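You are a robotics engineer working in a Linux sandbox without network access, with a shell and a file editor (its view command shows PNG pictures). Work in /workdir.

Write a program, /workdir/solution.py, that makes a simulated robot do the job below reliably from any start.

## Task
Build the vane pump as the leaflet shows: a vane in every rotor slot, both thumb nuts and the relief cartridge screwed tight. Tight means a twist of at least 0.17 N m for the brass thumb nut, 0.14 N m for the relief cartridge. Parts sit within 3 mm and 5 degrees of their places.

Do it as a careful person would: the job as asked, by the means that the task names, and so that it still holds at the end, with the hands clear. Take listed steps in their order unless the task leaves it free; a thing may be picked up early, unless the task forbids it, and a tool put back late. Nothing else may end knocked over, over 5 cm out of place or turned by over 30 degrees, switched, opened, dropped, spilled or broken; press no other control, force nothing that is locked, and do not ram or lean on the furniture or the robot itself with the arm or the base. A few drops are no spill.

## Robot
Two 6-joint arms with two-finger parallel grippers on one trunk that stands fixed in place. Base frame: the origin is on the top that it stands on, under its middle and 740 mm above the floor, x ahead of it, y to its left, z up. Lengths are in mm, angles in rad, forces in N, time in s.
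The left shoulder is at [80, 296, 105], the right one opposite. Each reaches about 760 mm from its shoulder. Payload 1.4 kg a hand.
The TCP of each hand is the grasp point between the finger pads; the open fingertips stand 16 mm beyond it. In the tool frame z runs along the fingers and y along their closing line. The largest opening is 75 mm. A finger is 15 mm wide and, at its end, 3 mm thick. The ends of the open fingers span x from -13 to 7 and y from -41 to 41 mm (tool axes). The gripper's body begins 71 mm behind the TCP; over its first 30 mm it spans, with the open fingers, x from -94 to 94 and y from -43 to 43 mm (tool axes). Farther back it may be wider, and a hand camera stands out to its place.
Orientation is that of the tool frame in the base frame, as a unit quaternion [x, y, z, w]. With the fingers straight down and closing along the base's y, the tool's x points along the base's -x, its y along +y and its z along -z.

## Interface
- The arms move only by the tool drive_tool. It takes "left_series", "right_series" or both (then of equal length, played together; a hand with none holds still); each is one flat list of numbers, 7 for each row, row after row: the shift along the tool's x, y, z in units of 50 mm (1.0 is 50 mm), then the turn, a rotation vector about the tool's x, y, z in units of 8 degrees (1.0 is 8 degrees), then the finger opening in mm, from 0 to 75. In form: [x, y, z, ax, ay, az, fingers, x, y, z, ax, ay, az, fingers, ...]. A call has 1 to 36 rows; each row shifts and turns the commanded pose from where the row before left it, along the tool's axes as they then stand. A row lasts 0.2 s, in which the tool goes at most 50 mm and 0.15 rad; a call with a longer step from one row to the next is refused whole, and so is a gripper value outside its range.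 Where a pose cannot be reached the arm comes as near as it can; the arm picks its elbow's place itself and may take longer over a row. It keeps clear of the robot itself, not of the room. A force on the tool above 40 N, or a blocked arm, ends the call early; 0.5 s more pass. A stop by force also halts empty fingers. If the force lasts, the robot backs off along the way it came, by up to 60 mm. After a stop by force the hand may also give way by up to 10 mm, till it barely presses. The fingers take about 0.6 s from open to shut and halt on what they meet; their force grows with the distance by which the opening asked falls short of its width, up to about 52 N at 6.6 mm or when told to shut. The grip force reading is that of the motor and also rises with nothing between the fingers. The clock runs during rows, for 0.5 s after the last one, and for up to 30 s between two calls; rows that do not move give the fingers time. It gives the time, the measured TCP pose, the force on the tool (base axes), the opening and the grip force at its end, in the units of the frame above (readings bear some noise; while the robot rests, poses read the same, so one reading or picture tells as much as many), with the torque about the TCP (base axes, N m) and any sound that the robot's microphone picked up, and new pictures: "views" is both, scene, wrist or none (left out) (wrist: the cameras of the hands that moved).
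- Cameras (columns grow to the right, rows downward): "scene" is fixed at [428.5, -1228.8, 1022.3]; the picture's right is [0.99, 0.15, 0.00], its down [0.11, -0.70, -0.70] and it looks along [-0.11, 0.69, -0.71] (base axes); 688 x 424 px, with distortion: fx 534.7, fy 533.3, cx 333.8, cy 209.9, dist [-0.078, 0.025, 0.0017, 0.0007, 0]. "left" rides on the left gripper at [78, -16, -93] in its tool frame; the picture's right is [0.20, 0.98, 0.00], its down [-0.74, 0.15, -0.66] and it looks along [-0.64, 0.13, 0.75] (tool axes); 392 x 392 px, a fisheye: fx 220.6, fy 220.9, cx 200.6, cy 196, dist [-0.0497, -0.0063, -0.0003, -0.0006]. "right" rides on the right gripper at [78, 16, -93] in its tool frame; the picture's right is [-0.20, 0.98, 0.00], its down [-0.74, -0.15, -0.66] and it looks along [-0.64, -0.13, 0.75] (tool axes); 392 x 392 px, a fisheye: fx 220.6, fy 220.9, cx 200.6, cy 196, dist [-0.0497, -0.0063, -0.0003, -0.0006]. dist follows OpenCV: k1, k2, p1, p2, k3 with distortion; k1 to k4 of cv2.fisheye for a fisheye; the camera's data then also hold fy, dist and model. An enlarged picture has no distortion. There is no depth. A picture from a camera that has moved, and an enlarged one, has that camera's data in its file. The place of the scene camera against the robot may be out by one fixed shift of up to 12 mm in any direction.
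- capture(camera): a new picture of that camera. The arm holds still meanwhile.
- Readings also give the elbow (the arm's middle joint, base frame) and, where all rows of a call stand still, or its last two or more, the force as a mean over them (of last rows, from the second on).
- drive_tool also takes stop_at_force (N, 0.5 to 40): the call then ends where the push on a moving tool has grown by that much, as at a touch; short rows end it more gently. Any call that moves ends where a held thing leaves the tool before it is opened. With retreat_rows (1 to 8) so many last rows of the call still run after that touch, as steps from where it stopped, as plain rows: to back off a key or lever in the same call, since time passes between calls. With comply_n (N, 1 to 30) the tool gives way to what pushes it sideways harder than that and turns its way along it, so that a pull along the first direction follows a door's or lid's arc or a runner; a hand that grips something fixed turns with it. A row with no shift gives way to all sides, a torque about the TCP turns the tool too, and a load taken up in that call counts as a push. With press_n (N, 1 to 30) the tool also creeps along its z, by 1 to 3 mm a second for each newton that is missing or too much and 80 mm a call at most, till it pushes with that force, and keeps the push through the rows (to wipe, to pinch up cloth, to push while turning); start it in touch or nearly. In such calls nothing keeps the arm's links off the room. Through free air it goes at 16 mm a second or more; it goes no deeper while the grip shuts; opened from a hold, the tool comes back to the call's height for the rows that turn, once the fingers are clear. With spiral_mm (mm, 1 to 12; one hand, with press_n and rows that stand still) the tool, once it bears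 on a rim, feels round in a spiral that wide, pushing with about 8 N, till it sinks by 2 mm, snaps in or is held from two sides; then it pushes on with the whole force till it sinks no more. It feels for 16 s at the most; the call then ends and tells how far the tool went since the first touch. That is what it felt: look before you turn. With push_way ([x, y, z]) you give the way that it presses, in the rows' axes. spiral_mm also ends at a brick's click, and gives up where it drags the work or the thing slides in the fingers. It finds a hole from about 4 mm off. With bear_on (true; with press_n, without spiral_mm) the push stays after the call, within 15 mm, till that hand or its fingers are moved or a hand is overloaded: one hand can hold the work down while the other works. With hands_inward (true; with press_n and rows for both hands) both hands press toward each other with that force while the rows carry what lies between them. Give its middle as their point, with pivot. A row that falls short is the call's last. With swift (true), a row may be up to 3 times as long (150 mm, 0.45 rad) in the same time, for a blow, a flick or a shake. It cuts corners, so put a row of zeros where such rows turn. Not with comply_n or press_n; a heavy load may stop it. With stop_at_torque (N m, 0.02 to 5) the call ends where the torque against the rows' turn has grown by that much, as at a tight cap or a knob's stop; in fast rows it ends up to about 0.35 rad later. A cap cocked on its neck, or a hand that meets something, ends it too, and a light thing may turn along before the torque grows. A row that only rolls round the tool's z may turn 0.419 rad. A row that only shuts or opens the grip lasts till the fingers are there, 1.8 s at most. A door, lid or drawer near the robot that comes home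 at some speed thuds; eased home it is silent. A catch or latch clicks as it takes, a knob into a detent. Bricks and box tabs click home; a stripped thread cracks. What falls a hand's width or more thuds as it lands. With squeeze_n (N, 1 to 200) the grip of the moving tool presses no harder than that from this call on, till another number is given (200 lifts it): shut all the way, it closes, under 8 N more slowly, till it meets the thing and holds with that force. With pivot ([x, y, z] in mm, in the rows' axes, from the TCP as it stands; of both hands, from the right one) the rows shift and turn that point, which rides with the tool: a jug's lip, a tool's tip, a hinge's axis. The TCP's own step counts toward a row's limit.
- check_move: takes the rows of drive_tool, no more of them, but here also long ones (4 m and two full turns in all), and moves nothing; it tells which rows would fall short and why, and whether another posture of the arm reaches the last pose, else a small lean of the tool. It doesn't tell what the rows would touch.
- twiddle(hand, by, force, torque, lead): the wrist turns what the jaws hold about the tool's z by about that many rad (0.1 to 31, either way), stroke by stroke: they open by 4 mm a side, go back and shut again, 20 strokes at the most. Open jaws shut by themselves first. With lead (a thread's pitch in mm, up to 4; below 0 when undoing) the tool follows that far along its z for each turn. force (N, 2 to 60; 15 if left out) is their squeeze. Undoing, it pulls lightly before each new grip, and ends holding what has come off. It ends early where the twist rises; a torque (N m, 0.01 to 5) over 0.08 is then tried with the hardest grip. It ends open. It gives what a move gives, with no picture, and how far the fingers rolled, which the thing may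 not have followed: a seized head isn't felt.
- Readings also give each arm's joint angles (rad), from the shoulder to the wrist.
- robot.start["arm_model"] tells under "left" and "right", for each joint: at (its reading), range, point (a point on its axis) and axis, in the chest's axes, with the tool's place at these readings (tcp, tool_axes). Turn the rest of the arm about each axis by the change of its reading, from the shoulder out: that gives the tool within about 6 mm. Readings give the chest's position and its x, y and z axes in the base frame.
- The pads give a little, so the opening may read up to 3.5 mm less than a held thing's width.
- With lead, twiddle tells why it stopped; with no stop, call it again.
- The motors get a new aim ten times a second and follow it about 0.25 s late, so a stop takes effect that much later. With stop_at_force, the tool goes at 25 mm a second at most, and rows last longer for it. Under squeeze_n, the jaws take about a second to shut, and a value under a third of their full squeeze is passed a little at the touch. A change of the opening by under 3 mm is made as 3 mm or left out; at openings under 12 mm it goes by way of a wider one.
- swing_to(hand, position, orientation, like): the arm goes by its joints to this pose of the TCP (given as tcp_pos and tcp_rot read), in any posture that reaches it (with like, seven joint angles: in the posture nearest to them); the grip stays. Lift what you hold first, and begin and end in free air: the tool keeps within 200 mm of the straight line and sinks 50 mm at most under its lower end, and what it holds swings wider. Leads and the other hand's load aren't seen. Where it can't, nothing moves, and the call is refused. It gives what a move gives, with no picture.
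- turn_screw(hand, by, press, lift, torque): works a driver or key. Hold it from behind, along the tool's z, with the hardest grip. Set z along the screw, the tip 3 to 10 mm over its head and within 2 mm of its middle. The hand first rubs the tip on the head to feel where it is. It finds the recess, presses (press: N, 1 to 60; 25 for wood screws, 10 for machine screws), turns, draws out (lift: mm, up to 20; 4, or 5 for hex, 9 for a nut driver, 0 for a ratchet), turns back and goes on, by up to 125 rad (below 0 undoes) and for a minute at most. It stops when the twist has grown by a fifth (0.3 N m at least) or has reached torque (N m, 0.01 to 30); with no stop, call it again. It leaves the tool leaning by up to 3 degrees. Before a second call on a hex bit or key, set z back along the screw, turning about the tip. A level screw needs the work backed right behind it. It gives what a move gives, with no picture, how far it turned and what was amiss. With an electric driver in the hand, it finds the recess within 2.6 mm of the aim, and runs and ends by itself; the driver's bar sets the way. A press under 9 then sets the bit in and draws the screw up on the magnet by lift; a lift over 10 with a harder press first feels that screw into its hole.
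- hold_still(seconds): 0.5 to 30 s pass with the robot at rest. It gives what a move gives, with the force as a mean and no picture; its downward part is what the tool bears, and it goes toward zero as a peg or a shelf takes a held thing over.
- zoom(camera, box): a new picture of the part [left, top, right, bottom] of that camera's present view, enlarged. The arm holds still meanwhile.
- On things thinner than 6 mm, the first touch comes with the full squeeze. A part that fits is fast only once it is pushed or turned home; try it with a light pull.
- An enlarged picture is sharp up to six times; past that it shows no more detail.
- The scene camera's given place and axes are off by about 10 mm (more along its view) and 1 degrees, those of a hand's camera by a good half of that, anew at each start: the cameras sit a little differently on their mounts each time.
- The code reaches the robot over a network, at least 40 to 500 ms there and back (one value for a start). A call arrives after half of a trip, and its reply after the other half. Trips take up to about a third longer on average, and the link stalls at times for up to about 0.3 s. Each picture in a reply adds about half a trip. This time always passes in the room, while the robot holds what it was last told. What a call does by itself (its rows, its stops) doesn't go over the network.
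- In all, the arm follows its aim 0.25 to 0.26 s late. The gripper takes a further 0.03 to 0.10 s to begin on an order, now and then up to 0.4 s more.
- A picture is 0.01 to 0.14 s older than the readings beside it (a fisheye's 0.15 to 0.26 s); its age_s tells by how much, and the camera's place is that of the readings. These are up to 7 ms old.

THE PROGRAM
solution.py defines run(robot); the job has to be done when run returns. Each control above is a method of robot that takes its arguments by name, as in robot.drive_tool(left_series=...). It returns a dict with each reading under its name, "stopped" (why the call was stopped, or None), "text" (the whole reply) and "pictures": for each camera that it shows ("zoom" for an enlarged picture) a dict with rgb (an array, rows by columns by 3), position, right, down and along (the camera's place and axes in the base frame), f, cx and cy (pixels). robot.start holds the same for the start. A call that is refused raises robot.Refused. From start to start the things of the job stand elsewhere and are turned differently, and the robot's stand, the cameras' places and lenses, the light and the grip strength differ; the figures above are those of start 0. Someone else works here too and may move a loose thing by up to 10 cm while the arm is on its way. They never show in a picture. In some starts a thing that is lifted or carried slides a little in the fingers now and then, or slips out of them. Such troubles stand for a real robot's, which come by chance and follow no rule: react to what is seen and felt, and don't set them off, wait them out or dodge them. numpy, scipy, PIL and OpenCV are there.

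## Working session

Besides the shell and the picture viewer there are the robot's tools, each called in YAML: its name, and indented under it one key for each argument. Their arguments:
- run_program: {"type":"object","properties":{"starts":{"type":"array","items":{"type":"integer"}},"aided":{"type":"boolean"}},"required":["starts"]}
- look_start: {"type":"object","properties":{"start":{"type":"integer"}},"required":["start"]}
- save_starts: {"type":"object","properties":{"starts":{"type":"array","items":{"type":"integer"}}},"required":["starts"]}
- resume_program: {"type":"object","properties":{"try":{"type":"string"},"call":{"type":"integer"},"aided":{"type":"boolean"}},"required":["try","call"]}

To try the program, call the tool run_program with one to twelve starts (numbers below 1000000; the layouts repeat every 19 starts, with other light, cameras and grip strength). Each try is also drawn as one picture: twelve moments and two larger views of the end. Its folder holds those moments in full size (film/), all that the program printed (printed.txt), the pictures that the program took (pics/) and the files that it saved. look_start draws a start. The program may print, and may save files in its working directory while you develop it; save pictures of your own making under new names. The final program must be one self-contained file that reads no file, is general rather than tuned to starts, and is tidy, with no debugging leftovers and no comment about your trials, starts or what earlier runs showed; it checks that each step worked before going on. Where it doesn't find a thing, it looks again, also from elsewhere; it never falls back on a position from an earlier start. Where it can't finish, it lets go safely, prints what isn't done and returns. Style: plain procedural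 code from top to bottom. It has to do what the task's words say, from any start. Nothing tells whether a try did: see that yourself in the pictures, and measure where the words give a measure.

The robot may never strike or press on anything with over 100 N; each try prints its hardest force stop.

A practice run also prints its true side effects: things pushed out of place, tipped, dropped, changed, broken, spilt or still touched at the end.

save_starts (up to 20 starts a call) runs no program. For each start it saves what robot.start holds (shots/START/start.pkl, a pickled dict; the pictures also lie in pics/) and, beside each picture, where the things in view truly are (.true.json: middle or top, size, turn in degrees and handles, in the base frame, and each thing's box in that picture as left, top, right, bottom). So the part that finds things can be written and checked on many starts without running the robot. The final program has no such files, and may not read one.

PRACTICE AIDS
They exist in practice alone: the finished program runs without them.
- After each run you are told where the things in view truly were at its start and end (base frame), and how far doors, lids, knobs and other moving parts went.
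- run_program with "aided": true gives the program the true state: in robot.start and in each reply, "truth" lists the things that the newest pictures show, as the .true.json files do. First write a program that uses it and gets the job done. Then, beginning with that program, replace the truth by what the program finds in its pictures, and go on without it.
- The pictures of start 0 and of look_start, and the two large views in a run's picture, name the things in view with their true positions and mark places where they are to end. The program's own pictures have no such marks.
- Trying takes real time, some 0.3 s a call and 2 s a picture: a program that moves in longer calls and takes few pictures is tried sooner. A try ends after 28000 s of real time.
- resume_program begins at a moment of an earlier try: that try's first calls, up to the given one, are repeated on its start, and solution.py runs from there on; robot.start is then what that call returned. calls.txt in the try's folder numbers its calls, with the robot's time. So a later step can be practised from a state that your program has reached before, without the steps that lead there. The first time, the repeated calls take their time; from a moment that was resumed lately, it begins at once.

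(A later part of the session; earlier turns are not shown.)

```bash
cd /workdir; cat src/e_plan.py src/f_look.py
```

```text
# ---------------------------------------------------------------- keeping clear of things
# An arm is taken as a set of balls (x, y, z, radius), and all else as convex solids whose faces
# look along BEARINGS.

BEARINGS = np.vstack([np.c_[circle(cos(a), n), np.full(n, sin(a))]
                      for a, n in ((0, 16), (29.2 * DEG, 8), (60 * DEG, 4), (PI / 2, 1))])
LEVERS = np.array([450, 450, 350, 260, 200, 110])  # how far a rad of each joint moves the hand
MARGIN = 14.
CLUTTER = 30.  # loose things stay below this height


def bounds(points, yaw=0., grow=0.):
    normals = BEARINGS @ rot_z(yaw)[:3, :3].T
    return np.c_[normals, -(points @ normals.T).max(0) - grow]


def level_bounds(z):
    return np.tile([0, 0, 1, -z], (len(BEARINGS), 1))


def balls_between(a, b, radius, n):
    return np.c_[np.linspace(a, b, n), np.full(n, radius)]


def moved_balls(T, balls):
    return np.c_[moved(T, balls[:, :3]), balls[:, 3]]


def ball_gap(a, b):
    return (norm(a[:, None, :3] - b[:, :3], axis=2) - a[:, 3:] - b[:, 3]).min()


def link_balls(frames):
    """Balls for the base and upper arm (the first seven), the forearm and the wrist."""
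    base, shoulder, elbow, pitch, yaw = (F[:3, 3] for F in frames[:5])
    return np.vstack([[*base[:2], 85, 50], balls_between(shoulder, elbow, 46, 6), balls_between(elbow, pitch, 52, 6),
                      balls_between(pitch, yaw, 45, 2)])


def hand_balls(arm, opening, load=None):
    """Balls for the hand at this opening and for the points of its load, in the tool frame."""
    rows = [[x, y, -83, 24] for x in (-76, -54, -32, -10) for y in (-30, 0, 30)]
    rows += [[-44, 0, -122, 38], [-44, 0, -152, 38], [20, 0, -112, 20], [50, 0, -108, 22], [*arm.mount[:3, 3], 26]]
    for z in (14.8, 11, 6, 0, -7, -14, -22, -32, -44, -57):
        front, pad, outer, back = (np.interp(-z, -FINGER[:, 0], column) for column in FINGER.T[1:])
        for s in np.linspace(0, 1, int((front - back) / (4.5 + (16 - z) / 8)) + 2):
            r = max(1.2, (outer - pad) / 2 * (1 - 0.7 * s))
            x = front - r / 2 + s * (back - front + r)
            rows += [[x, side * (opening / 2 + pad + r), z, r] for side in (-1, 1)]
    return np.vstack([rows] + ([] if load is None else [np.c_[load, np.zeros(len(load))]]))


def box_grid(shape):
    """Points that fill the box round a shape."""
    corners = corners_of(shape)
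    ticks = [np.linspace(a, b, int((b - a) / 13) + 2) for a, b in zip(corners.min(0), corners.max(0))]
    return np.array(list(product(*ticks)))


def room_for(arm, opening=None, but=(), floor=CLUTTER):
    """What the arm has to keep clear of, apart from the things in but."""
    mast = np.vstack([np.c_[circle(r, x=x), np.full(24, z)] for x, z, r in ((0, 70, 48), (-60, 700, 30), (-300, 700, 30))])
    solids = [level_bounds(floor), bounds(mast)]
    solids += [bounds(np.c_[rectangle(100, 220, *a.base[:2]), np.full(4, 26)]) for a in world.arms]
    for thing in world.things:
        if thing.T is not None and not any(thing is other for other in [*but] + [a.held for a in world.arms]):
            solids += [bounds(moved(thing.T, corners), yaw_of(thing.T), thing.doubt) for corners in thing.kind.blocks]
    other = world.arms[arm is world.arms[0]]
    frames = link_poses(other, true_joints(other))
    load = None if arm.held is None else moved(arm.held.in_hand, box_grid(arm.held.kind.shape))
    return Record(planes=np.vstack(solids).astype(np.float32).T,
                  hand=hand_balls(arm, arm.width if opening is None else opening, load),
                  other=np.r_[link_balls(frames), moved_balls(frames[6], hand_balls(other, other.width)[:17]),
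                              [[*moved(frames[6], (-15, y, -20)), 42] for y in (-30, 30)]])


def gaps(arm, q, room):
    """How far the arm at q is from each solid of the room, from the other arm and from itself."""
    frames = link_poses(arm, q)
    links, hand = link_balls(frames), moved_balls(frames[6], room.hand)
    balls = np.r_[links[2:], hand].astype(np.float32)
    depth = (balls[:, :3] @ room.planes[:3] + room.planes[3]).reshape(len(balls), -1, len(BEARINGS)).max(2)
    return np.r_[(depth - balls[:, 3:]).min(0), ball_gap(balls, room.other) - 40, ball_gap(hand, links[:6]) - 5]


def distance(a, b):
    return norm((a - b) * LEVERS)


def way_is_free(arm, a, b, room, ends):
    """Whether the straight way between joint angles keeps the margin, or gains it near the ends."""
    n = int(distance(a, b) / 14) + 2
    for k in sorted(range(n), key=lambda k: -(k & -k)):
        q = a + (b - a) * k / (n - 1)
        need = np.min([gap - 1.5 + 0.15 * distance(q, end) for end, gap in ends], axis=0).clip(None, MARGIN)
        if (gaps(arm, q, room) < need).any():
            return False
    return True


def raised(arm, q, height):
    """The joint angles that lift the tool so much higher, leaning it outward where they must."""
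    T = shift(0, 0, height) @ tool_pose(arm, q)
    outward = rot_z(q[0])
    for lean in np.arange(0, 0.9, 0.05):
        U = shift(*T[:3, 3]) @ outward @ rot_y(-lean) @ outward.T @ shift(*-T[:3, 3]) @ T
        up = joints_for(arm, U)
        if slack(arm, up) > 0:
            return up
    return q


def tucked(swing, roll=0.):
    return np.array([swing, -0.42, 1.82, 1.42, 0, roll])


def route(arm, goal, start=None):
    """Joint angles by way of which the arm gets to the goal, or None."""
    start = true_joints(arm) if start is None else start
    room = room_for(arm)
    ends = [(q, gaps(arm, q, room)) for q in (start, goal)]
    stops = [[q, *(raised(arm, q, h) for h in (25, 55, 100)), tucked(q[0], q[5]), tucked(q[0])] for q in (start, goal)]
    lift = max(tool_pose(arm, q)[2, 3] for q in (start, goal))
    for q, own in zip((start, goal), stops):
        own += [raised(arm, q, lift + h - tool_pose(arm, q)[2, 3]) for h in (0, 25)]
    chance = np.random.default_rng(0)
    known = {}

    def free(a, b):
        key = a.tobytes() + b.tobytes()
        if key not in known:
            known[key] = way_is_free(arm, a, b, room, ends)
        return known[key]

    for _ in range(4):
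        ways = [[start, a, b, goal] for a, b in product(*stops)]
        for way in sorted(ways, key=lambda way: sum(map(distance, way, way[1:]))):
            if free(*way[:2]) and free(*way[2:]) and free(*way[1:3]):
                return [b for a, b in zip(way, way[1:]) if distance(a, b) > 0.5]
        for own in stops:
            guesses = [own[chance.integers(len(own))] + chance.normal(0, [0.3, 0.3, 0.3, 0.3, 0.15, 0.6]) for _ in range(10)]
            own += [q for q in guesses if slack(arm, q) > 0]
    return None


# ---------------------------------------------------------------- moving
# The joints trail their command by their friction, so the command is put ahead by that much.

def load_droop(arm, q):
    """How far the weight of the held thing pulls the joints from their command."""
    if arm.held is None:
        return 0
    frames = link_poses(arm, q)
    return joint_torques(frames, frames[6][:3, 3], -arm.held.kind.weight * UP, 5) / STIFFNESS


def follow(arm, path, grip=None, **options):
    """Moves through a list of true joint angles, a row for each."""
    aims, last = [], true_joints(arm)
    for q in path:
        arm.heading = np.where(abs(q - last) > 3e-4, np.sign(q - last), arm.heading)
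        lead = arm.bias + arm.heading * (arm.friction + BACKLASH)
        aims.append(q - joint_errors(arm, q) - load_droop(arm, q) + lead)
        last = q
    return send(arm, aims, grip, **options)


def travel(arm, goal, grip=None):
    """Moves through free air to the true joint angles goal, and learns how the joints trail."""
    way = route(arm, goal)
    if way is None:
        raise Trouble('the %s arm finds no free way' % arm.name)
    path, last_leg = [true_joints(arm)], np.zeros(6)
    for q in way:
        last_leg = q - path[-1]
        n = int(max(distance(path[-1], q) / 42, abs(last_leg).max() / 0.12)) + 2
        path += [path[-1] + last_leg * sin(PI / 2 * (k + 1) / (n + 1)) ** 2 / sin(PI / 2 * n / (n + 1)) ** 2
                 for k in range(n)]
    follow(arm, path[1:] + [goal], grip)
    if abs(arm.read - arm.aim - load_droop(arm, goal)).max() > 0.06:
        anchor(arm)
        raise Trouble('the %s arm fell short' % arm.name)
    short = (goal - true_joints(arm)).clip(-0.012, 0.012) * (abs(last_leg) > 0.04)
    arm.bias = arm.bias + 0.12 * short
    arm.friction = (arm.friction + 0.06 * short * arm.heading).clip(0.6 * FRICTION, 1.5 * FRICTION)


def line(arm, T, step=10., grip=None, start=None, **options):
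    """Moves the tool straight to T, by so many mm a row."""
    start = hand_pose(arm) if start is None else start
    d = twist(inv(start) @ T)
    n = int(max(norm(d[:3]), 80 * norm(d[3:])) / step) + 1
    path = [joints_for(arm, blend(start, T, k / n)) for k in range(1, n + 1)]
    if np.isnan(path).any():
        raise Trouble('a place is beyond the reach of the %s arm' % arm.name)
    return follow(arm, path + path[-1:], grip, **options)


def nudge(arm, step, boost=0., rows=2):
    """Moves some joints by small true angles and leaves the others slack."""
    heading = np.sign(step)
    arm.heading = np.where(heading, heading, arm.heading)
    lead = heading * (arm.friction * (1 + boost) + BACKLASH) - arm.play * abs(heading)
    rest = arm.read + arm.bias - load_droop(arm, arm.read)
    return send(arm, [rest + lead + step * min(k + 1, rows - 1) / (rows - 1) for k in range(rows)])


JOINT_SETS = [np.flatnonzero(used) for used in product((0, 1), repeat=6) if 0 < sum(used) < 6]


def settle(arm, goal, point, tolerance, tries=8):
    """Nudges the joints till a point of the tool is where it would be at the true angles goal.

    tolerance is how far it may be off sideways and in height (mm), in tilt and in turn (rad).
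    Returns the miss that is left, in tolerances.
    """
    frames = link_poses(arm, goal)
    axes = np.array([F[:3, k] for F, k in zip(frames, AXES)])
    levers = moved(frames[6], point) - [F[:3, 3] for F in frames[:6]]
    J = np.r_[np.cross(axes, levers).T, axes.T] / np.repeat(tolerance, (2, 1, 2, 1))[:, None]
    boost = np.zeros(6)
    for _ in range(tries):
        before = true_joints(arm)
        miss = J @ (goal - before)
        if norm(miss) < 1:
            break
        if norm(miss) > 25:
            raise Trouble('the %s hand is far from where it was sent' % arm.name)
        plans = [(joints, np.linalg.lstsq(J[:, joints], miss, rcond=None)[0]) for joints in JOINT_SETS]
        joints, angles = min(plans, key=lambda p: norm(J[:, p[0]] @ p[1] - miss) ** 2 + norm(J[:, p[0]] * 0.0012) ** 2
                             + (p[1] @ p[1]) * 300)
        step = np.zeros(6)
        step[joints] = angles
        nudge(arm, step, boost * (np.sign(step) == arm.heading))
        boost = np.where((true_joints(arm) - before) * step < 0.3 * step ** 2, boost + 0.2, 0)
    return norm(J @ (goal - true_joints(arm)))


def set_grip(arm, opening):
    return send(arm, [arm.aim], opening)


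# ---------------------------------------------------------------- taking pictures

def lens_pixels(lens, rays):
    """Where rays (x / z, y / z) fall in a camera's own, distorted picture."""
    K = np.array([[lens['f'], 0, lens['cx']], [0, lens['fy'], lens['cy']], [0, 0, 1]])
    rays = np.array(rays, float).reshape(1, -1, 2)
    if lens['model'] == 'fisheye':
        return cv2.fisheye.distortPoints(rays, K, np.array(lens['dist'], float))[0]
    points = np.c_[rays[0], np.ones(rays.shape[1])]
    return cv2.projectPoints(points, np.zeros(3), np.zeros(3), K, np.array(lens['dist'], float))[0][:, 0]


def lens_rays(lens, pixels):
    K = np.array([[lens['f'], 0, lens['cx']], [0, lens['fy'], lens['cy']], [0, 0, 1]])
    undistort = cv2.fisheye.undistortPoints if lens['model'] == 'fisheye' else cv2.undistortPoints
    return undistort(np.array(pixels, float).reshape(1, -1, 2), K, np.array(lens['dist'], float)).reshape(-1, 2)


def enlarge(name, lens, camera, points):
    """An enlarged picture of just that part of a camera's view in which the points lie."""
    d = moved(inv(camera), points)
    rays = (d[:, :2] / np.maximum(d[:, 2:], 1)).clip(-1.9, 1.9)
    middle, half = (rays.min(0) + rays.max(0)) / 2, np.maximum(np.ptp(rays, axis=0) / 2, 0.05)
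    if lens['model'] == 'fisheye':
        half = half.max()
    wanted = np.r_[middle - half, middle + half]
    last = np.array(lens['rgb'].shape[1::-1]) - 1.
    box = lens_pixels(lens, wanted).ravel()
    for _ in range(40):
        box = np.r_[box[:2].clip(0, last - 20), box[2:].clip(20, last)]
        got = lens_rays(lens, box[[[0, 1], [2, 1], [2, 3], [0, 3]]])
        box = box + 0.6 * lens['f'] * (np.arctan(wanted) - np.arctan(np.r_[got.min(0), got.max(0)]))
    low = box[:2].clip(0, last - 20)
    box = np.r_[low, box[2:].clip(low + 20, last)]
    reply = world.robot.zoom(camera=name, box=[float(x) for x in box])
    return make_view(reply['pictures']['zoom'], camera)


def look(arm, points, hand=None):
    """A picture of the points by the hand's camera; hand is the tool's pose in the points' frame."""
    return enlarge(arm.name, arm.lens, (hand_pose(arm) if hand is None else hand) @ arm.mount, points)


def box_points(T, size):
    return moved(T, np.array(list(product((-0.5, 0.5), repeat=3))) * size)


def calibrate_mount(arm):
    """Finds where the hand's camera truly sits from the outlines of the fingers at two openings."""
    sights = []
    for opening in (25, 75):
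        send(arm, [arm.aim] * 3, grip=opening)
        fingers = fingers_shape(arm.width)
        for y in (0,) if opening < 50 else (-42, 42):
            view = look(arm, box_points(shift(0, y, -5), (10, 55, 60)), np.eye(4))
            sights.append((view, fingers, ()))
    spread = (8, 5, 8, 0.006, 0.006, 0.006)
    along = arm.mount[:3, 2]
    fits = [fit(sights, shift(*(depth * along)), spread, (30, 20, 14, 10, 7, 5, 3, 2, 1.3, 0.9), np.eye(4))
            for depth in (0, 10, -10)]
    best = max(fits, key=lambda f: f.score)
    if best.score > 0.4:
        arm.mount = inv(best.T) @ arm.mount


# ---------------------------------------------------------------- learning the arms' errors
# world.belief holds the pump's x, y and yaw, then nine errors for each arm. Each sight of the pump,
# or of a thing that stands level on the table, corrects it.

ERROR_SPREAD = [0.025] * 6 + [0.0015, 0.003, 0.005]
MODEL_NOISE = np.diag([0.5, 0.5, 0.5, 0.003, 0.003, 0.003]) ** 2


def pump_pose(belief=None):
    x, y, yaw = (world.belief if belief is None else belief)[:3]
    return shift(x, y) @ rot_z(yaw)


def levelled(T, z=0.):
    return shift(*T[:2, 3], z) @ rot_z(yaw_of(T))


def learn(arm, found, expected, rows=range(6)):
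    """Corrects the belief by a fit made from the arm's present pose; expected(belief, T) is where the thing is."""
    in_hand, rows = inv(hand_pose(arm)) @ found.T, list(rows)

    def miss(belief):
        T = hand_pose(arm, belief) @ in_hand
        return twist(inv(expected(belief, T)) @ T)[rows]

    belief, P = world.belief, world.belief_cov
    noise = (4 * found.cov + MODEL_NOISE)[np.ix_(rows, rows)]
    for _ in range(3):
        now = miss(belief)
        H = np.array([(miss(belief + 1e-5 * e) - now) / 1e-5 for e in np.eye(len(belief))]).T
        surprise = now + H @ (world.belief - belief)
        weight = inv(H @ P @ H.T + noise)
        belief = world.belief - P @ H.T @ weight @ surprise
    if surprise @ weight @ surprise > 12 * len(rows):
        return False
    world.belief, world.belief_cov = belief, P - P @ H.T @ weight @ H @ P
    found.T = hand_pose(arm) @ in_hand
    return True


# ---------------------------------------------------------------- looking at things

def new_thing(kind, T, doubt):
    """doubt is how far (mm) the thing may be from T."""
    thing = Record(kind=kind, T=T, doubt=doubt, rest=T[2, 3], in_hand=None, fitted=False, holder=None, seen_by=None)
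    world.things.append(thing)
    return thing


def screens_for(arm, thing=None):
    """The shapes that may hide the thing from the hand's camera."""
    hand = hand_pose(arm)
    if arm.held is not None:
        arm.held.T = hand @ arm.held.in_hand
    others = [other for other in world.things if other is not thing and other.T is not None and other.kind is not COVER
              and other.doubt < 12]
    return [placed(hand, fingers_shape(arm.width))] + [placed(shift(0, 0, -2.5 * t.fitted) @ t.T, unmarked(t.kind.shape))
                                                       for t in others]


def points_of(thing, grow=0.):
    corners = corners_of(thing.kind.shape)
    return moved(thing.T, np.vstack([corners + grow * way for way in np.r_[np.eye(3), -np.eye(3)]]))


def view_joints(arm, point, away, lean=0., side=0., roll=0.):
    """The joint angles from which the camera sees the point from so far away, if they are free."""
    bearing = np.arctan2(*(point - arm.base)[1::-1])
    in_tool = arm.mount[:3, 3] + away * unit(np.array([-0.5, 0.1 * arm.side, 0.86]))
    T = shift(*point) @ rot_z(bearing) @ rot_y(-lean) @ rot_x(side) @ rot_z(roll) @ DOWN @ shift(*-in_tool)
    q = joints_for(arm, T)
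    if slack(arm, q) < 0.01 or gaps(arm, q, room_for(arm)).min() < MARGIN:
        return None
    tall = [placed(t.T, unmarked(t.kind.shape)) for t in world.things
            if t.kind is LEAFLET or t.kind is PUMP and norm(point[:2] - t.T[:2, 3]) > 60]
    return None if hidden((T @ arm.mount)[:3, 3], np.array([point]), joined(*tall).solids)[0] else q


def go_to_view(arm, point, away, side=0., rolls=(0, 0.8, -0.8, 1.6, -1.6)):
    """Brings the camera to about so far from the point, as upright as it can. Tells whether it could."""
    for farther, lean, roll in product((1, 1.2, 1.5, 1.9, 2.4), (0, 0.15, 0.3, 0.5, 0.7), rolls):
        q = view_joints(arm, point, away * farther, lean, side, roll)
        if q is not None and route(arm, q) is not None:
            travel(arm, q)
            return True
    return False


def best_fit(sights, starts, spread, widths=(5, 3, 2, 1.3, 0.9, 0.7)):
    return max((fit(sights, T, spread, widths) for T in starts), key=lambda found: found.score)


def sight_pump(arm, view=None):
    """Measures where the pump is against the hand, and learns from it."""
    pump = world.pump
    view = view or look(arm, points_of(pump, 3 + min(pump.doubt + arm.doubt, 25)))
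    screens = screens_for(arm, pump)
    sights, T = [(view, PUMP.shape, screens)], pump_pose()
    found = fit(sights, T, (4, 4, 4, 0.03, 0.03, 0.03), (8, 5, 3, 2, 1.3, 0.9, 0.7))
    if found.score < 0.33 or arm.doubt > 3:
        starts = [U for z in (0, -arm.doubt / 3, arm.doubt / 3)
                  for _, U in search(view, PUMP.shape, shift(0, 0, z) @ T, 15 + pump.doubt + arm.doubt,
                                     np.arange(-3, 4) * 2.5 * DEG, 1.5, screens, 1)]
        found = best_fit(sights, starts + [found.T], (10, 10, 15, 0.06, 0.06, 0.06), (14, 10, 7, 5, 3, 2, 1.3, 0.9, 0.7))
    note('pump', arm, view, found, T)
    if found.score < 0.25 or not learn(arm, found, lambda belief, T: pump_pose(belief)):
        return None
    pump.T, pump.doubt, arm.doubt = pump_pose(), 0., arm.doubt / 3
    return found.T


def sight_thing(arm, thing, radius=10., turn=0.1):
    """Measures a thing that stands level on the table or in its holder. Tells whether it is there."""
    kind, T = thing.kind, levelled(thing.T, thing.T[2, 3] if thing.seen_by is arm else thing.rest)
    view = look(arm, points_of(thing, radius))
    screens = screens_for(arm, thing)
    grain = max(0.3, 1.5 * norm(view.T[:3, 3] - T[:3, 3]) / view.f)
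    steps = int(min(turn, kind.period / 2) * kind.radius / (2 * grain))
    turns = np.arange(-steps, steps + 1) * 2 * grain / kind.radius
    starts = [U @ spin for _, U in search(view, kind.shape, T, radius, turns, grain, screens, 2) for spin in kind.spins]
    spread = (3, 3, 2.5, 0.1 if kind is LYING_CARTRIDGE else 0.012, 0.012, 0.1)
    found = best_fit([(view, kind.shape, screens)], starts, spread, (7, 5, 3, 2, 1.3, 0.9, 0.7))
    note(kind.name, arm, view, found, thing.T)
    if found.score < 0.22:
        return False
    if kind is LYING_CARTRIDGE:
        found.T = found.T @ rot_x(-np.arctan2(found.T[2, 1], found.T[2, 2]))
    learn(arm, found, lambda belief, T: levelled(T, thing.rest), (2, 4) if kind.upright else (2, 3, 4))
    thing.T, thing.doubt, thing.seen_by = found.T, 0., arm
    return True


def sight_or_lose(arm, thing, radius, turn=0.1):
    if not sight_thing(arm, thing, radius, turn):
        thing.doubt = 100.
        raise Trouble('the %s is not where it was' % thing.kind.name)


def sight_held(arm):
    """Measures how the held thing sits in the fingers."""
    thing, pads = arm.held, hand_pose(arm) @ shift(0, 0, 12)
    thing.T = hand_pose(arm) @ thing.in_hand
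    view = look(arm, points_of(thing, 5))
    fingers = [placed(hand_pose(arm), fingers_shape(arm.width))]
    fits = []
    for spin in thing.kind.spins:
        sights = [(view, placed(inv(pads) @ thing.T @ spin, thing.kind.shape), fingers)]
        fits.append(best_fit(sights, [pads @ shift(x, 0, z) for x, z in ((0, 0), (1.5, 1.5), (-1.5, -1.5))],
                             (1.5, 0.5, 1.5, 0.015, 0.06, 0.03), (10, 7, 5, 3, 2, 1.3, 0.9, 0.7)))
    found = max(fits, key=lambda found: found.score)
    T = found.T @ inv(pads) @ thing.T
    note('held ' + thing.kind.name, arm, view, Record(T=T, score=found.score, length=found.length), thing.T)
    if found.score < 0.15 or not holds(arm):
        raise Trouble('the %s does not sit in the fingers as it should' % thing.kind.name)
    thing.T, thing.in_hand = T, inv(hand_pose(arm)) @ T


def calibrate_arm(arm):
    """Looks at the pump from several sides."""
    middle = moved(world.pump.T, (20, 0, 40))
    seen = 0
    for away, side, roll in ((300, 0, 0), (260, 0, 1.1), (250, 0.2, -1.1), (240, -0.2, 0.3), (235, 0, 1.9), (235, 0, -1.9)):
        q = next((q for lean in (0, 0.15, 0.3, 0.5, 0.7) for far in (1, 1.3)
                  if (q := view_joints(arm, middle, away * far, lean, side, roll)) is not None), None)
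        if q is not None and route(arm, q) is not None:
            travel(arm, q)
            seen += sight_pump(arm) is not None
    return seen


def note(*_):
    pass
```

```bash
cd /workdir; cat src/g_find.py src/h_hand.py src/i_job.py
```

```text
# ---------------------------------------------------------------- finding things

def blobs(mask, least):
    """The area and middle of each patch of the mask, largest first."""
    _, _, stats, middles = cv2.connectedComponentsWithStats(mask.astype(np.uint8))
    return [(stats[k, 4], middles[k]) for k in np.argsort(-stats[:, 4]) if k and stats[k, 4] > least]


def pumps_in(view, screens):
    """Fits the pump to each blue patch that lies before the robot."""
    centre, grain = np.array([350., 0.]), 4.
    rgb, real = top_view(view, centre, 400, 30, grain)
    r, g, b = np.moveaxis(rgb.astype(float), 2, 0)
    blue = cv2.morphologyEx((real & (b > 1.6 * r + 6) & (b > g)).astype(np.uint8), cv2.MORPH_CLOSE, np.ones((3, 3)))
    places = [centre + middle * grain - 400 for area, middle in blobs(blue, 60) if area < 2500]
    return [best_fit([(view, PUMP.shape, screens)],
                     [T for _, T in search(view, PUMP.shape, shift(*p), 60, np.arange(48) * 7.5 * DEG, 2.5, screens)],
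                     (20, 20, 15, 0.04, 0.04, 0.1), (5, 3, 2, 1.3, 0.9)) for p in places[:4]]


def leaflet_in(view, screens, T, radius):
    starts = [U for x in (-radius, radius) for _, U in
              search(view, LEAFLET.shape, T @ shift(x / 2), radius, np.arange(-7, 8) * 3 * DEG, 4., screens)]
    return best_fit([(view, LEAFLET.shape, screens)], starts, (20, 20, 10, 0.02, 0.02, 0.1), (6, 4, 3, 2, 1.5))


def wide_view(arm):
    camera = hand_pose(arm) @ arm.mount
    return look(arm, moved(camera, np.c_[rectangle(190, 190), np.full(4, 100)]))


def scene_view(points):
    return enlarge('scene', world.scene, camera_pose(world.scene), points)


def find_pump_and_leaflet():
    """Looks over the bench with all three cameras, with the arms drawn in."""
    for ahead in (0, 250, -250):
        sights = []
        for arm in world.arms:
            travel(arm, tucked(np.arctan2(ahead - arm.base[1], 320)))
        for arm in world.arms:
            sights.append((wide_view(arm), screens_for(arm)))
        sights.append((scene_view(box_points(shift(450, ahead, 130), (500, 700, 260))), []))
        pumps = [found for view, screens in sights for found in pumps_in(view, screens) if found.length > 250]
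        pump = max(pumps, key=lambda found: found.score, default=None)
        if pump is None or pump.score < 0.26:
            continue
        leaflets = [leaflet_in(view, screens, levelled(pump.T) @ shift(0, 210), 80) for view, screens in sights]
        note('first', sights, pumps, leaflets)
        leaflet = max(leaflets, key=lambda found: found.score * min(found.length / 800, 1))
        if leaflet.score > 0.2:
            world.belief[:3] = *pump.T[:2, 3], yaw_of(pump.T)
            world.pump = new_thing(PUMP, pump_pose(), 30.)
            world.leaflet = new_thing(LEAFLET, levelled(leaflet.T), 40.)
            return
    raise Trouble('the pump and its leaflet were not found')


def prepare(robot):
    world.robot, world.things, world.scene = robot, [], robot.start['pictures']['scene']
    world.belief = np.r_[np.zeros(3), np.tile(np.r_[np.zeros(8), 0.01], 2)]
    world.belief_cov = np.diag(np.r_[40, 40, 0.1, ERROR_SPREAD, ERROR_SPREAD] ** 2)
    world.arms = [new_arm('left', 1, robot.start), new_arm('right', -1, robot.start)]
    take_reading(robot.start)
    for arm in world.arms:
        travel(arm, raised(arm, true_joints(arm), 25))
        travel(arm, tucked(arm.read[0]))
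        calibrate_mount(arm)


# ---------------------------------------------------------------- taking hold and letting go
# A grasp is the tool's pose in the frame of the thing.

HOVER = 45.
TILTS = np.array([0, 10, -10, 20, -20, 28, -28, 35, -35, 40, -40, 44, -44]) * DEG


def opening_for(kind, spare):
    return min(75., max(13., kind.width + 2 * spare))


def grasps_of(kind, tilts=TILTS):
    """Grasps, each with a price for being tilted or off the thing's middle line."""
    return [Record(G=shift(0, 0, kind.tip + 5.7 * abs(sin(tilt))) @ rot_z(turn) @ DOWN @ rot_y(tilt) @ shift(0, 0, -16),
                   price=0.3 * (tilt != 0) + (abs(wrap(turn, PI)) if kind.turns is FLANKS else 0), seat=None)
            for turn, tilt in product(kind.turns, tilts)]


def strain(arm, poses):
    """A price for the postures that these tool poses call for; None if one is out of reach."""
    price = 0
    for T in poses:
        q = joints_for(arm, T) if T[2, 2] < -0.5 else [np.nan]
        spare = slack(arm, q)
        if spare < 0.012:
            return None
        price = max(price, 0.1 * abs(q[5]) + 6 * max(0, 0.06 - spare) + max(0, 0.7 - q[2]) + 2 * (PI - tilt_of(T)))
    return price


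def cheapest(arm, options, room, least):
    """Yields those options in which the arm clears the table, and all else by least, the cheapest first."""
    priced = [(strain(arm, option.poses), option) for option in options]
    for price, option in sorted(((p + option.price, option) for p, option in priced if p is not None), key=lambda o: o[0]):
        spare = np.min([gaps(arm, joints_for(arm, T), room) for T in option.poses], axis=0)
        if spare[0] > 0.3 and spare[1:].min() > least:
            yield Record(price=price, G=option.G, seat=option.seat)


def takes(arm, thing, T, grasps):
    """Yields the grasps by which the arm can take the thing when it is at T."""
    room = room_for(arm, opening_for(thing.kind, 7), [thing, thing.holder], 0)
    return cheapest(arm, [Record(**vars(g), poses=[T @ g.G, T @ g.G @ shift(0, 0, -15), T @ g.G @ shift(0, 0, -HOVER),
                                                    shift(0, 0, 14) @ T @ g.G]) for g in grasps], room, 3)


def puts(arm, thing, seats, rise, grasps, least=0.5):
    """Yields the grasps and seats for which the arm can lower the thing from rise onto the seat."""
    room = room_for(arm, opening_for(thing.kind, 4), [thing], 0)
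    heights = [shift(0, 0, h) for h in np.linspace(thing.kind.drop, rise, 3)]
    return cheapest(arm, [Record(G=g.G, price=g.price, seat=seat, poses=[H @ seat @ g.G for H in heights])
                          for g, seat in product(grasps, seats)], room, least)


def park(arm):
    """Draws the arm in and turns it away from the other."""
    for swing in (0.5, 0.9, 0.1, 1.3):
        q = tucked(arm.side * swing)
        if distance(q, true_joints(arm)) < 25:
            return
        if gaps(arm, q, room_for(arm)).min() > MARGIN and route(arm, q) is not None:
            return travel(arm, q)


def holds(arm):
    return abs(arm.width - arm.held.kind.width + 1) < min(3., 0.6 * arm.held.kind.width)


def pick(arm, thing, G):
    """Takes the thing by the grasp G and lifts it."""
    kind = thing.kind
    travel(arm, joints_for(arm, thing.T @ G @ shift(0, 0, -HOVER)), opening_for(kind, 7))
    sight_or_lose(arm, thing, 8 + thing.doubt)
    T = thing.T @ G
    line(arm, T @ shift(0, 0, -22), 12)
    line(arm, shift(0, 0, 2) @ T, 7, start=T @ shift(0, 0, -22))
    sight_or_lose(arm, thing, 4, 0.04)
    T = thing.T @ G
    miss = settle(arm, joints_for(arm, T), (0, 0, 14), (1.3, 0.9, 0.025, 0.025))
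    if miss > 3:
        raise Trouble('the fingers did not get round the ' + kind.name)
    set_grip(arm, 0)
    in_hand = inv(hand_pose(arm)) @ thing.T
    note('picked', kind.name, 'miss %.1f' % miss, twist(in_hand @ G), 'width', arm.width, world.reply[arm.name + '_gripper_force'])
    thing.in_hand, thing.holder, arm.held = shift(0, -in_hand[1, 3]) @ in_hand, None, thing
    if not holds(arm):
        raise Trouble('the fingers did not close on the ' + kind.name)
    line(arm, shift(0, 0, 14) @ T, 5)
    line(arm, shift(0, 0, 8) @ T @ shift(0, 0, -HOVER), 15)
    sight_held(arm)


def let_go(arm, rise):
    """Opens the fingers a little and draws them up and away."""
    thing = arm.held
    thing.T, arm.held = hand_pose(arm) @ thing.in_hand, None
    send(arm, [arm.read + arm.bias])
    set_grip(arm, opening_for(thing.kind, 4))
    line(arm, tool_pose(arm, raised(arm, true_joints(arm), rise)), 8)


def height_over(arm, seat):
    return (hand_pose(arm) @ arm.held.in_hand)[2, 3] - seat[2, 3]


def dip(arm, depth):
    """Lowers the tool by the shoulder alone, which leaves it in line."""
    reach = norm((hand_pose(arm) - shift(*arm.base))[:2, 3]) - 20
    return nudge(arm, np.array([0, depth / reach, 0, 0, 0, 0]), rows=4)


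def line_up(arm, seat, height, gap, tolerance):
    """Brings the held thing to where a dip by gap leaves it so high over its seat."""
    T = shift(0, 0, height) @ seat @ inv(arm.held.in_hand)
    q = joints_for(arm, T)
    if slack(arm, q) < -0.01:
        raise Trouble('the seat of the %s is out of reach' % arm.held.kind.name)
    q[1] -= gap / (norm(T[:2, 3] - arm.base[:2]) - 20)
    if distance(q, true_joints(arm)) > 9:
        line(arm, tool_pose(arm, q), 5)
    return settle(arm, q, (arm.held.in_hand @ arm.held.kind.turned)[:3, 3], tolerance)


def lower_to(arm, seat, height, step=5.):
    """Moves the held thing straight up or down to that height over its seat."""
    tool = seat @ inv(arm.held.in_hand)
    line(arm, shift(0, 0, height) @ tool, step, start=shift(0, 0, height_over(arm, seat)) @ tool)


def offer(arm, place, entry, tolerance):
    """Lines the held thing up over the seat that place() measures and dips it past the height entry."""
    seat = place()
    for _ in range(2):
        miss = line_up(arm, seat, entry, 3.5, tolerance)
        before, seat = seat, place()
        note('lined', 'miss %.1f' % miss, twist(inv(seat) @ hand_pose(arm) @ arm.held.in_hand), 'moved', twist(inv(before) @ seat))
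        if norm((seat - before)[:2, 3]) < tolerance[0]:
            break
    dip(arm, height_over(arm, seat) - entry + 6)
    note('dipped', twist(inv(seat) @ hand_pose(arm) @ arm.held.in_hand), 'entry', entry, world.reply[arm.name + '_contact_force'])
    return seat


def set_down(arm, seat):
    """Puts the held thing on the table."""
    thing = arm.held
    travel(arm, joints_for(arm, shift(0, 0, 30) @ seat @ inv(thing.in_hand)))
    sight_held(arm)
    lower_to(arm, seat, 8, 8)
    for _ in range(5):
        before = height_over(arm, seat)
        dip(arm, 6)
        if before - height_over(arm, seat) < 2.5:
            break
    note('set down', twist(inv(seat) @ hand_pose(arm) @ thing.in_hand))
    let_go(arm, 30)
    thing.rest, thing.doubt, thing.seen_by = thing.kind.rest, 3., arm


def free_spots(arm, thing):
    """Places on the table, well within this arm's reach, with room for the thing and the fingers."""
    room = room_for(arm, but=[thing])
    spots = [np.r_[arm.base[:2] + r * np.array([cos(a), -arm.side * sin(a)]), thing.kind.rest]
             for r in (300, 260, 340, 220, 380, 420) for a in np.arange(80, -50, -10) * DEG]
    depth = (np.array(spots) @ room.planes[:3] + room.planes[3]).reshape(len(spots), -1, len(BEARINGS)).max(2)
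    return [spot for spot, gap in zip(spots, depth[:, 1:].min(1)) if gap > thing.kind.radius + 22]


def plan_relay(arm, thing, onward):
    """Which arm is to set the thing down where, so that this arm can take it by one of the grasps onward."""
    yaws = np.arange(0, 2 * PI, PI / 4 if thing.kind.period < PI else PI / 8)
    plans = []
    for mover in world.arms:
        grasps, found = list(islice(takes(mover, thing, thing.T, grasps_of(thing.kind)), 8)), len(plans)
        for spot in free_spots(arm, thing) if grasps else ():
            for put in islice(puts(mover, thing, [shift(*spot) @ rot_z(yaw) for yaw in yaws], 30, grasps, 8), 24):
                take = next(takes(arm, thing, put.seat, onward), None)
                if take:
                    plans.append((put.price + take.price + 0.6 * (mover is not arm), mover, put))
            if len(plans) > found + 20:
                break
    return min(plans, key=lambda plan: plan[0], default=None)


def onward_grasps(arm, thing, seats, rise, tilts):
    """The grasps by which the arm can bring the thing onto one of seats, each with its best seat."""
    best = [next(puts(arm, thing, seats, rise, [grasp]), None) for grasp in grasps_of(thing.kind, tilts)]
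    return [put for put in best if put]


# ---------------------------------------------------------------- the steps of the job

CLOSE = (0.6, 1.8, 0.02, 0.014)  # how well a part is lined up: sideways, in height, in tilt and in turn


def loose(name):
    return [thing for thing in world.things if thing.kind.name == name and not thing.fitted]


def make_way(arm):
    """Parks the other arm, and lets this one learn its errors if it hasn't yet."""
    park(world.arms[arm is world.arms[0]])
    if arm.doubt > 10:
        calibrate_arm(arm)


def approach(arm, thing):
    """Makes sure where the thing is before the hand comes near it."""
    if thing.doubt + arm.doubt + 8 * (thing.seen_by not in (arm, None)) > 14:
        go_to_view(arm, thing.T[:3, 3], 230)
        sight_or_lose(arm, thing, 25 + thing.doubt, 0.2)


def fetch(arm, thing, seats, rise, tilts=TILTS):
    """Gets the thing into this arm's hand, by a grasp that serves for one of seats, and returns that seat."""
    onward = onward_grasps(arm, thing, seats, rise, tilts)
    for _ in range(3):
        take = next(takes(arm, thing, thing.T, onward), None)
        if take:
            make_way(arm)
            approach(arm, thing)
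            note('plan', thing.kind.name, 'tilt', 180 - tilt_of(take.G) / DEG, joints_for(arm, thing.T @ take.G), joints_for(arm, take.seat @ take.G))
            pick(arm, thing, take.G)
            return take.seat
        plan = plan_relay(arm, thing, onward)
        if plan is None:
            break
        _, mover, put = plan
        note('relay', thing.kind.name, mover.name, 'tilt', 180 - tilt_of(put.G) / DEG, joints_for(mover, thing.T @ put.G), put.seat[:3, 3])
        make_way(mover)
        approach(mover, thing)
        pick(mover, thing, put.G)
        set_down(mover, put.seat)
        if mover is not arm:
            park(mover)
    raise Trouble('no arm can fetch the ' + thing.kind.name)


def on_pump(arm, S):
    """A function that measures anew the place S of the pump's frame."""
    def place():
        T = sight_pump(arm)
        return (pump_pose() if T is None else T) @ S
    return place


def on_thing(arm, thing, S):
    def place():
        sight_thing(arm, thing, 4)
        return thing.T @ S
    return place


def carry_over(arm, seat, height):
    travel(arm, joints_for(arm, shift(0, 0, height) @ seat @ inv(arm.held.in_hand)))
    sight_held(arm)


def insert(arm, place, entry, tolerance=CLOSE, tries=4):
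    """Lowers the held thing from the height entry onto the seat that place() measures. Tells whether it got there."""
    depth = arm.held.kind.drop
    for _ in range(tries):
        seat = offer(arm, place, entry, tolerance)
        if height_over(arm, seat) < entry - 2.5:
            lower_to(arm, seat, depth or -1.5)
            note('lowered', twist(inv(seat) @ hand_pose(arm) @ arm.held.in_hand), world.reply[arm.name + '_contact_force'])
            if height_over(arm, seat) < depth + 2:
                return True
        lower_to(arm, seat, entry + 7)
        sight_held(arm)
    return False


def leave_fitted(arm, seat, rise):
    """Lets the held thing go and checks that it sits on its seat."""
    thing = arm.held
    let_go(arm, rise)
    thing.T, thing.rest, thing.fitted, thing.seen_by = seat, seat[2, 3], True, None
    sight_thing(arm, thing, 3)
    note('seated', twist(inv(seat) @ thing.T))


def stack(arm, kind, height, top, turns):
    """Puts a part on the pump at that height, over studs or shaft that reach up to top."""
    thing = loose(kind.name)[0]
    seat = fetch(arm, thing, [pump_pose() @ shift(0, 0, height) @ rot_z(a) for a in turns], top - height + 12)
    S = inv(pump_pose()) @ seat
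    S = shift(0, 0, height) @ rot_z(min(turns, key=lambda a: abs(wrap(a - yaw_of(S)))))
    carry_over(arm, pump_pose() @ S, top - height + 12)
    if not insert(arm, on_pump(arm, S), top - height):
        raise Trouble('the %s does not go on' % kind.name)
    leave_fitted(arm, pump_pose() @ S, 25 + (top - height) / 2)
    return thing


def fit_vane(arm, rotor, slots):
    """Puts a vane into one of the rotor's empty slots."""
    vanes = loose(VANE.name)
    in_slot = [[rot_z(k * PI / 4) @ shift(15.7) @ rot_z(a) for a in (0, PI)] for k in slots]
    onward = [onward_grasps(arm, vanes[0], [rotor.T @ S for S in both], 36, TILTS) for both in in_slot]
    best = [[next(takes(arm, vane, vane.T, grasps), None) for grasps in onward] for vane in vanes]
    prices = np.array([[take.price if take else 99 for take in row] for row in best])
    i, j = min(zip(*linear_sum_assignment(prices)), key=lambda pair: prices[pair])
    seat = fetch(arm, vanes[i], [rotor.T @ S for S in in_slot[j]], 36)
    S = min(in_slot[j], key=lambda S: norm(rotor.T @ S - seat))
    carry_over(arm, rotor.T @ S, 36)
    if not insert(arm, on_thing(arm, rotor, S), 24, (0.55, 1.8, 0.02, 0.03)):
        raise Trouble('a vane does not go into its slot')
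    leave_fitted(arm, rotor.T @ S, 25)
    slots.pop(j)
```

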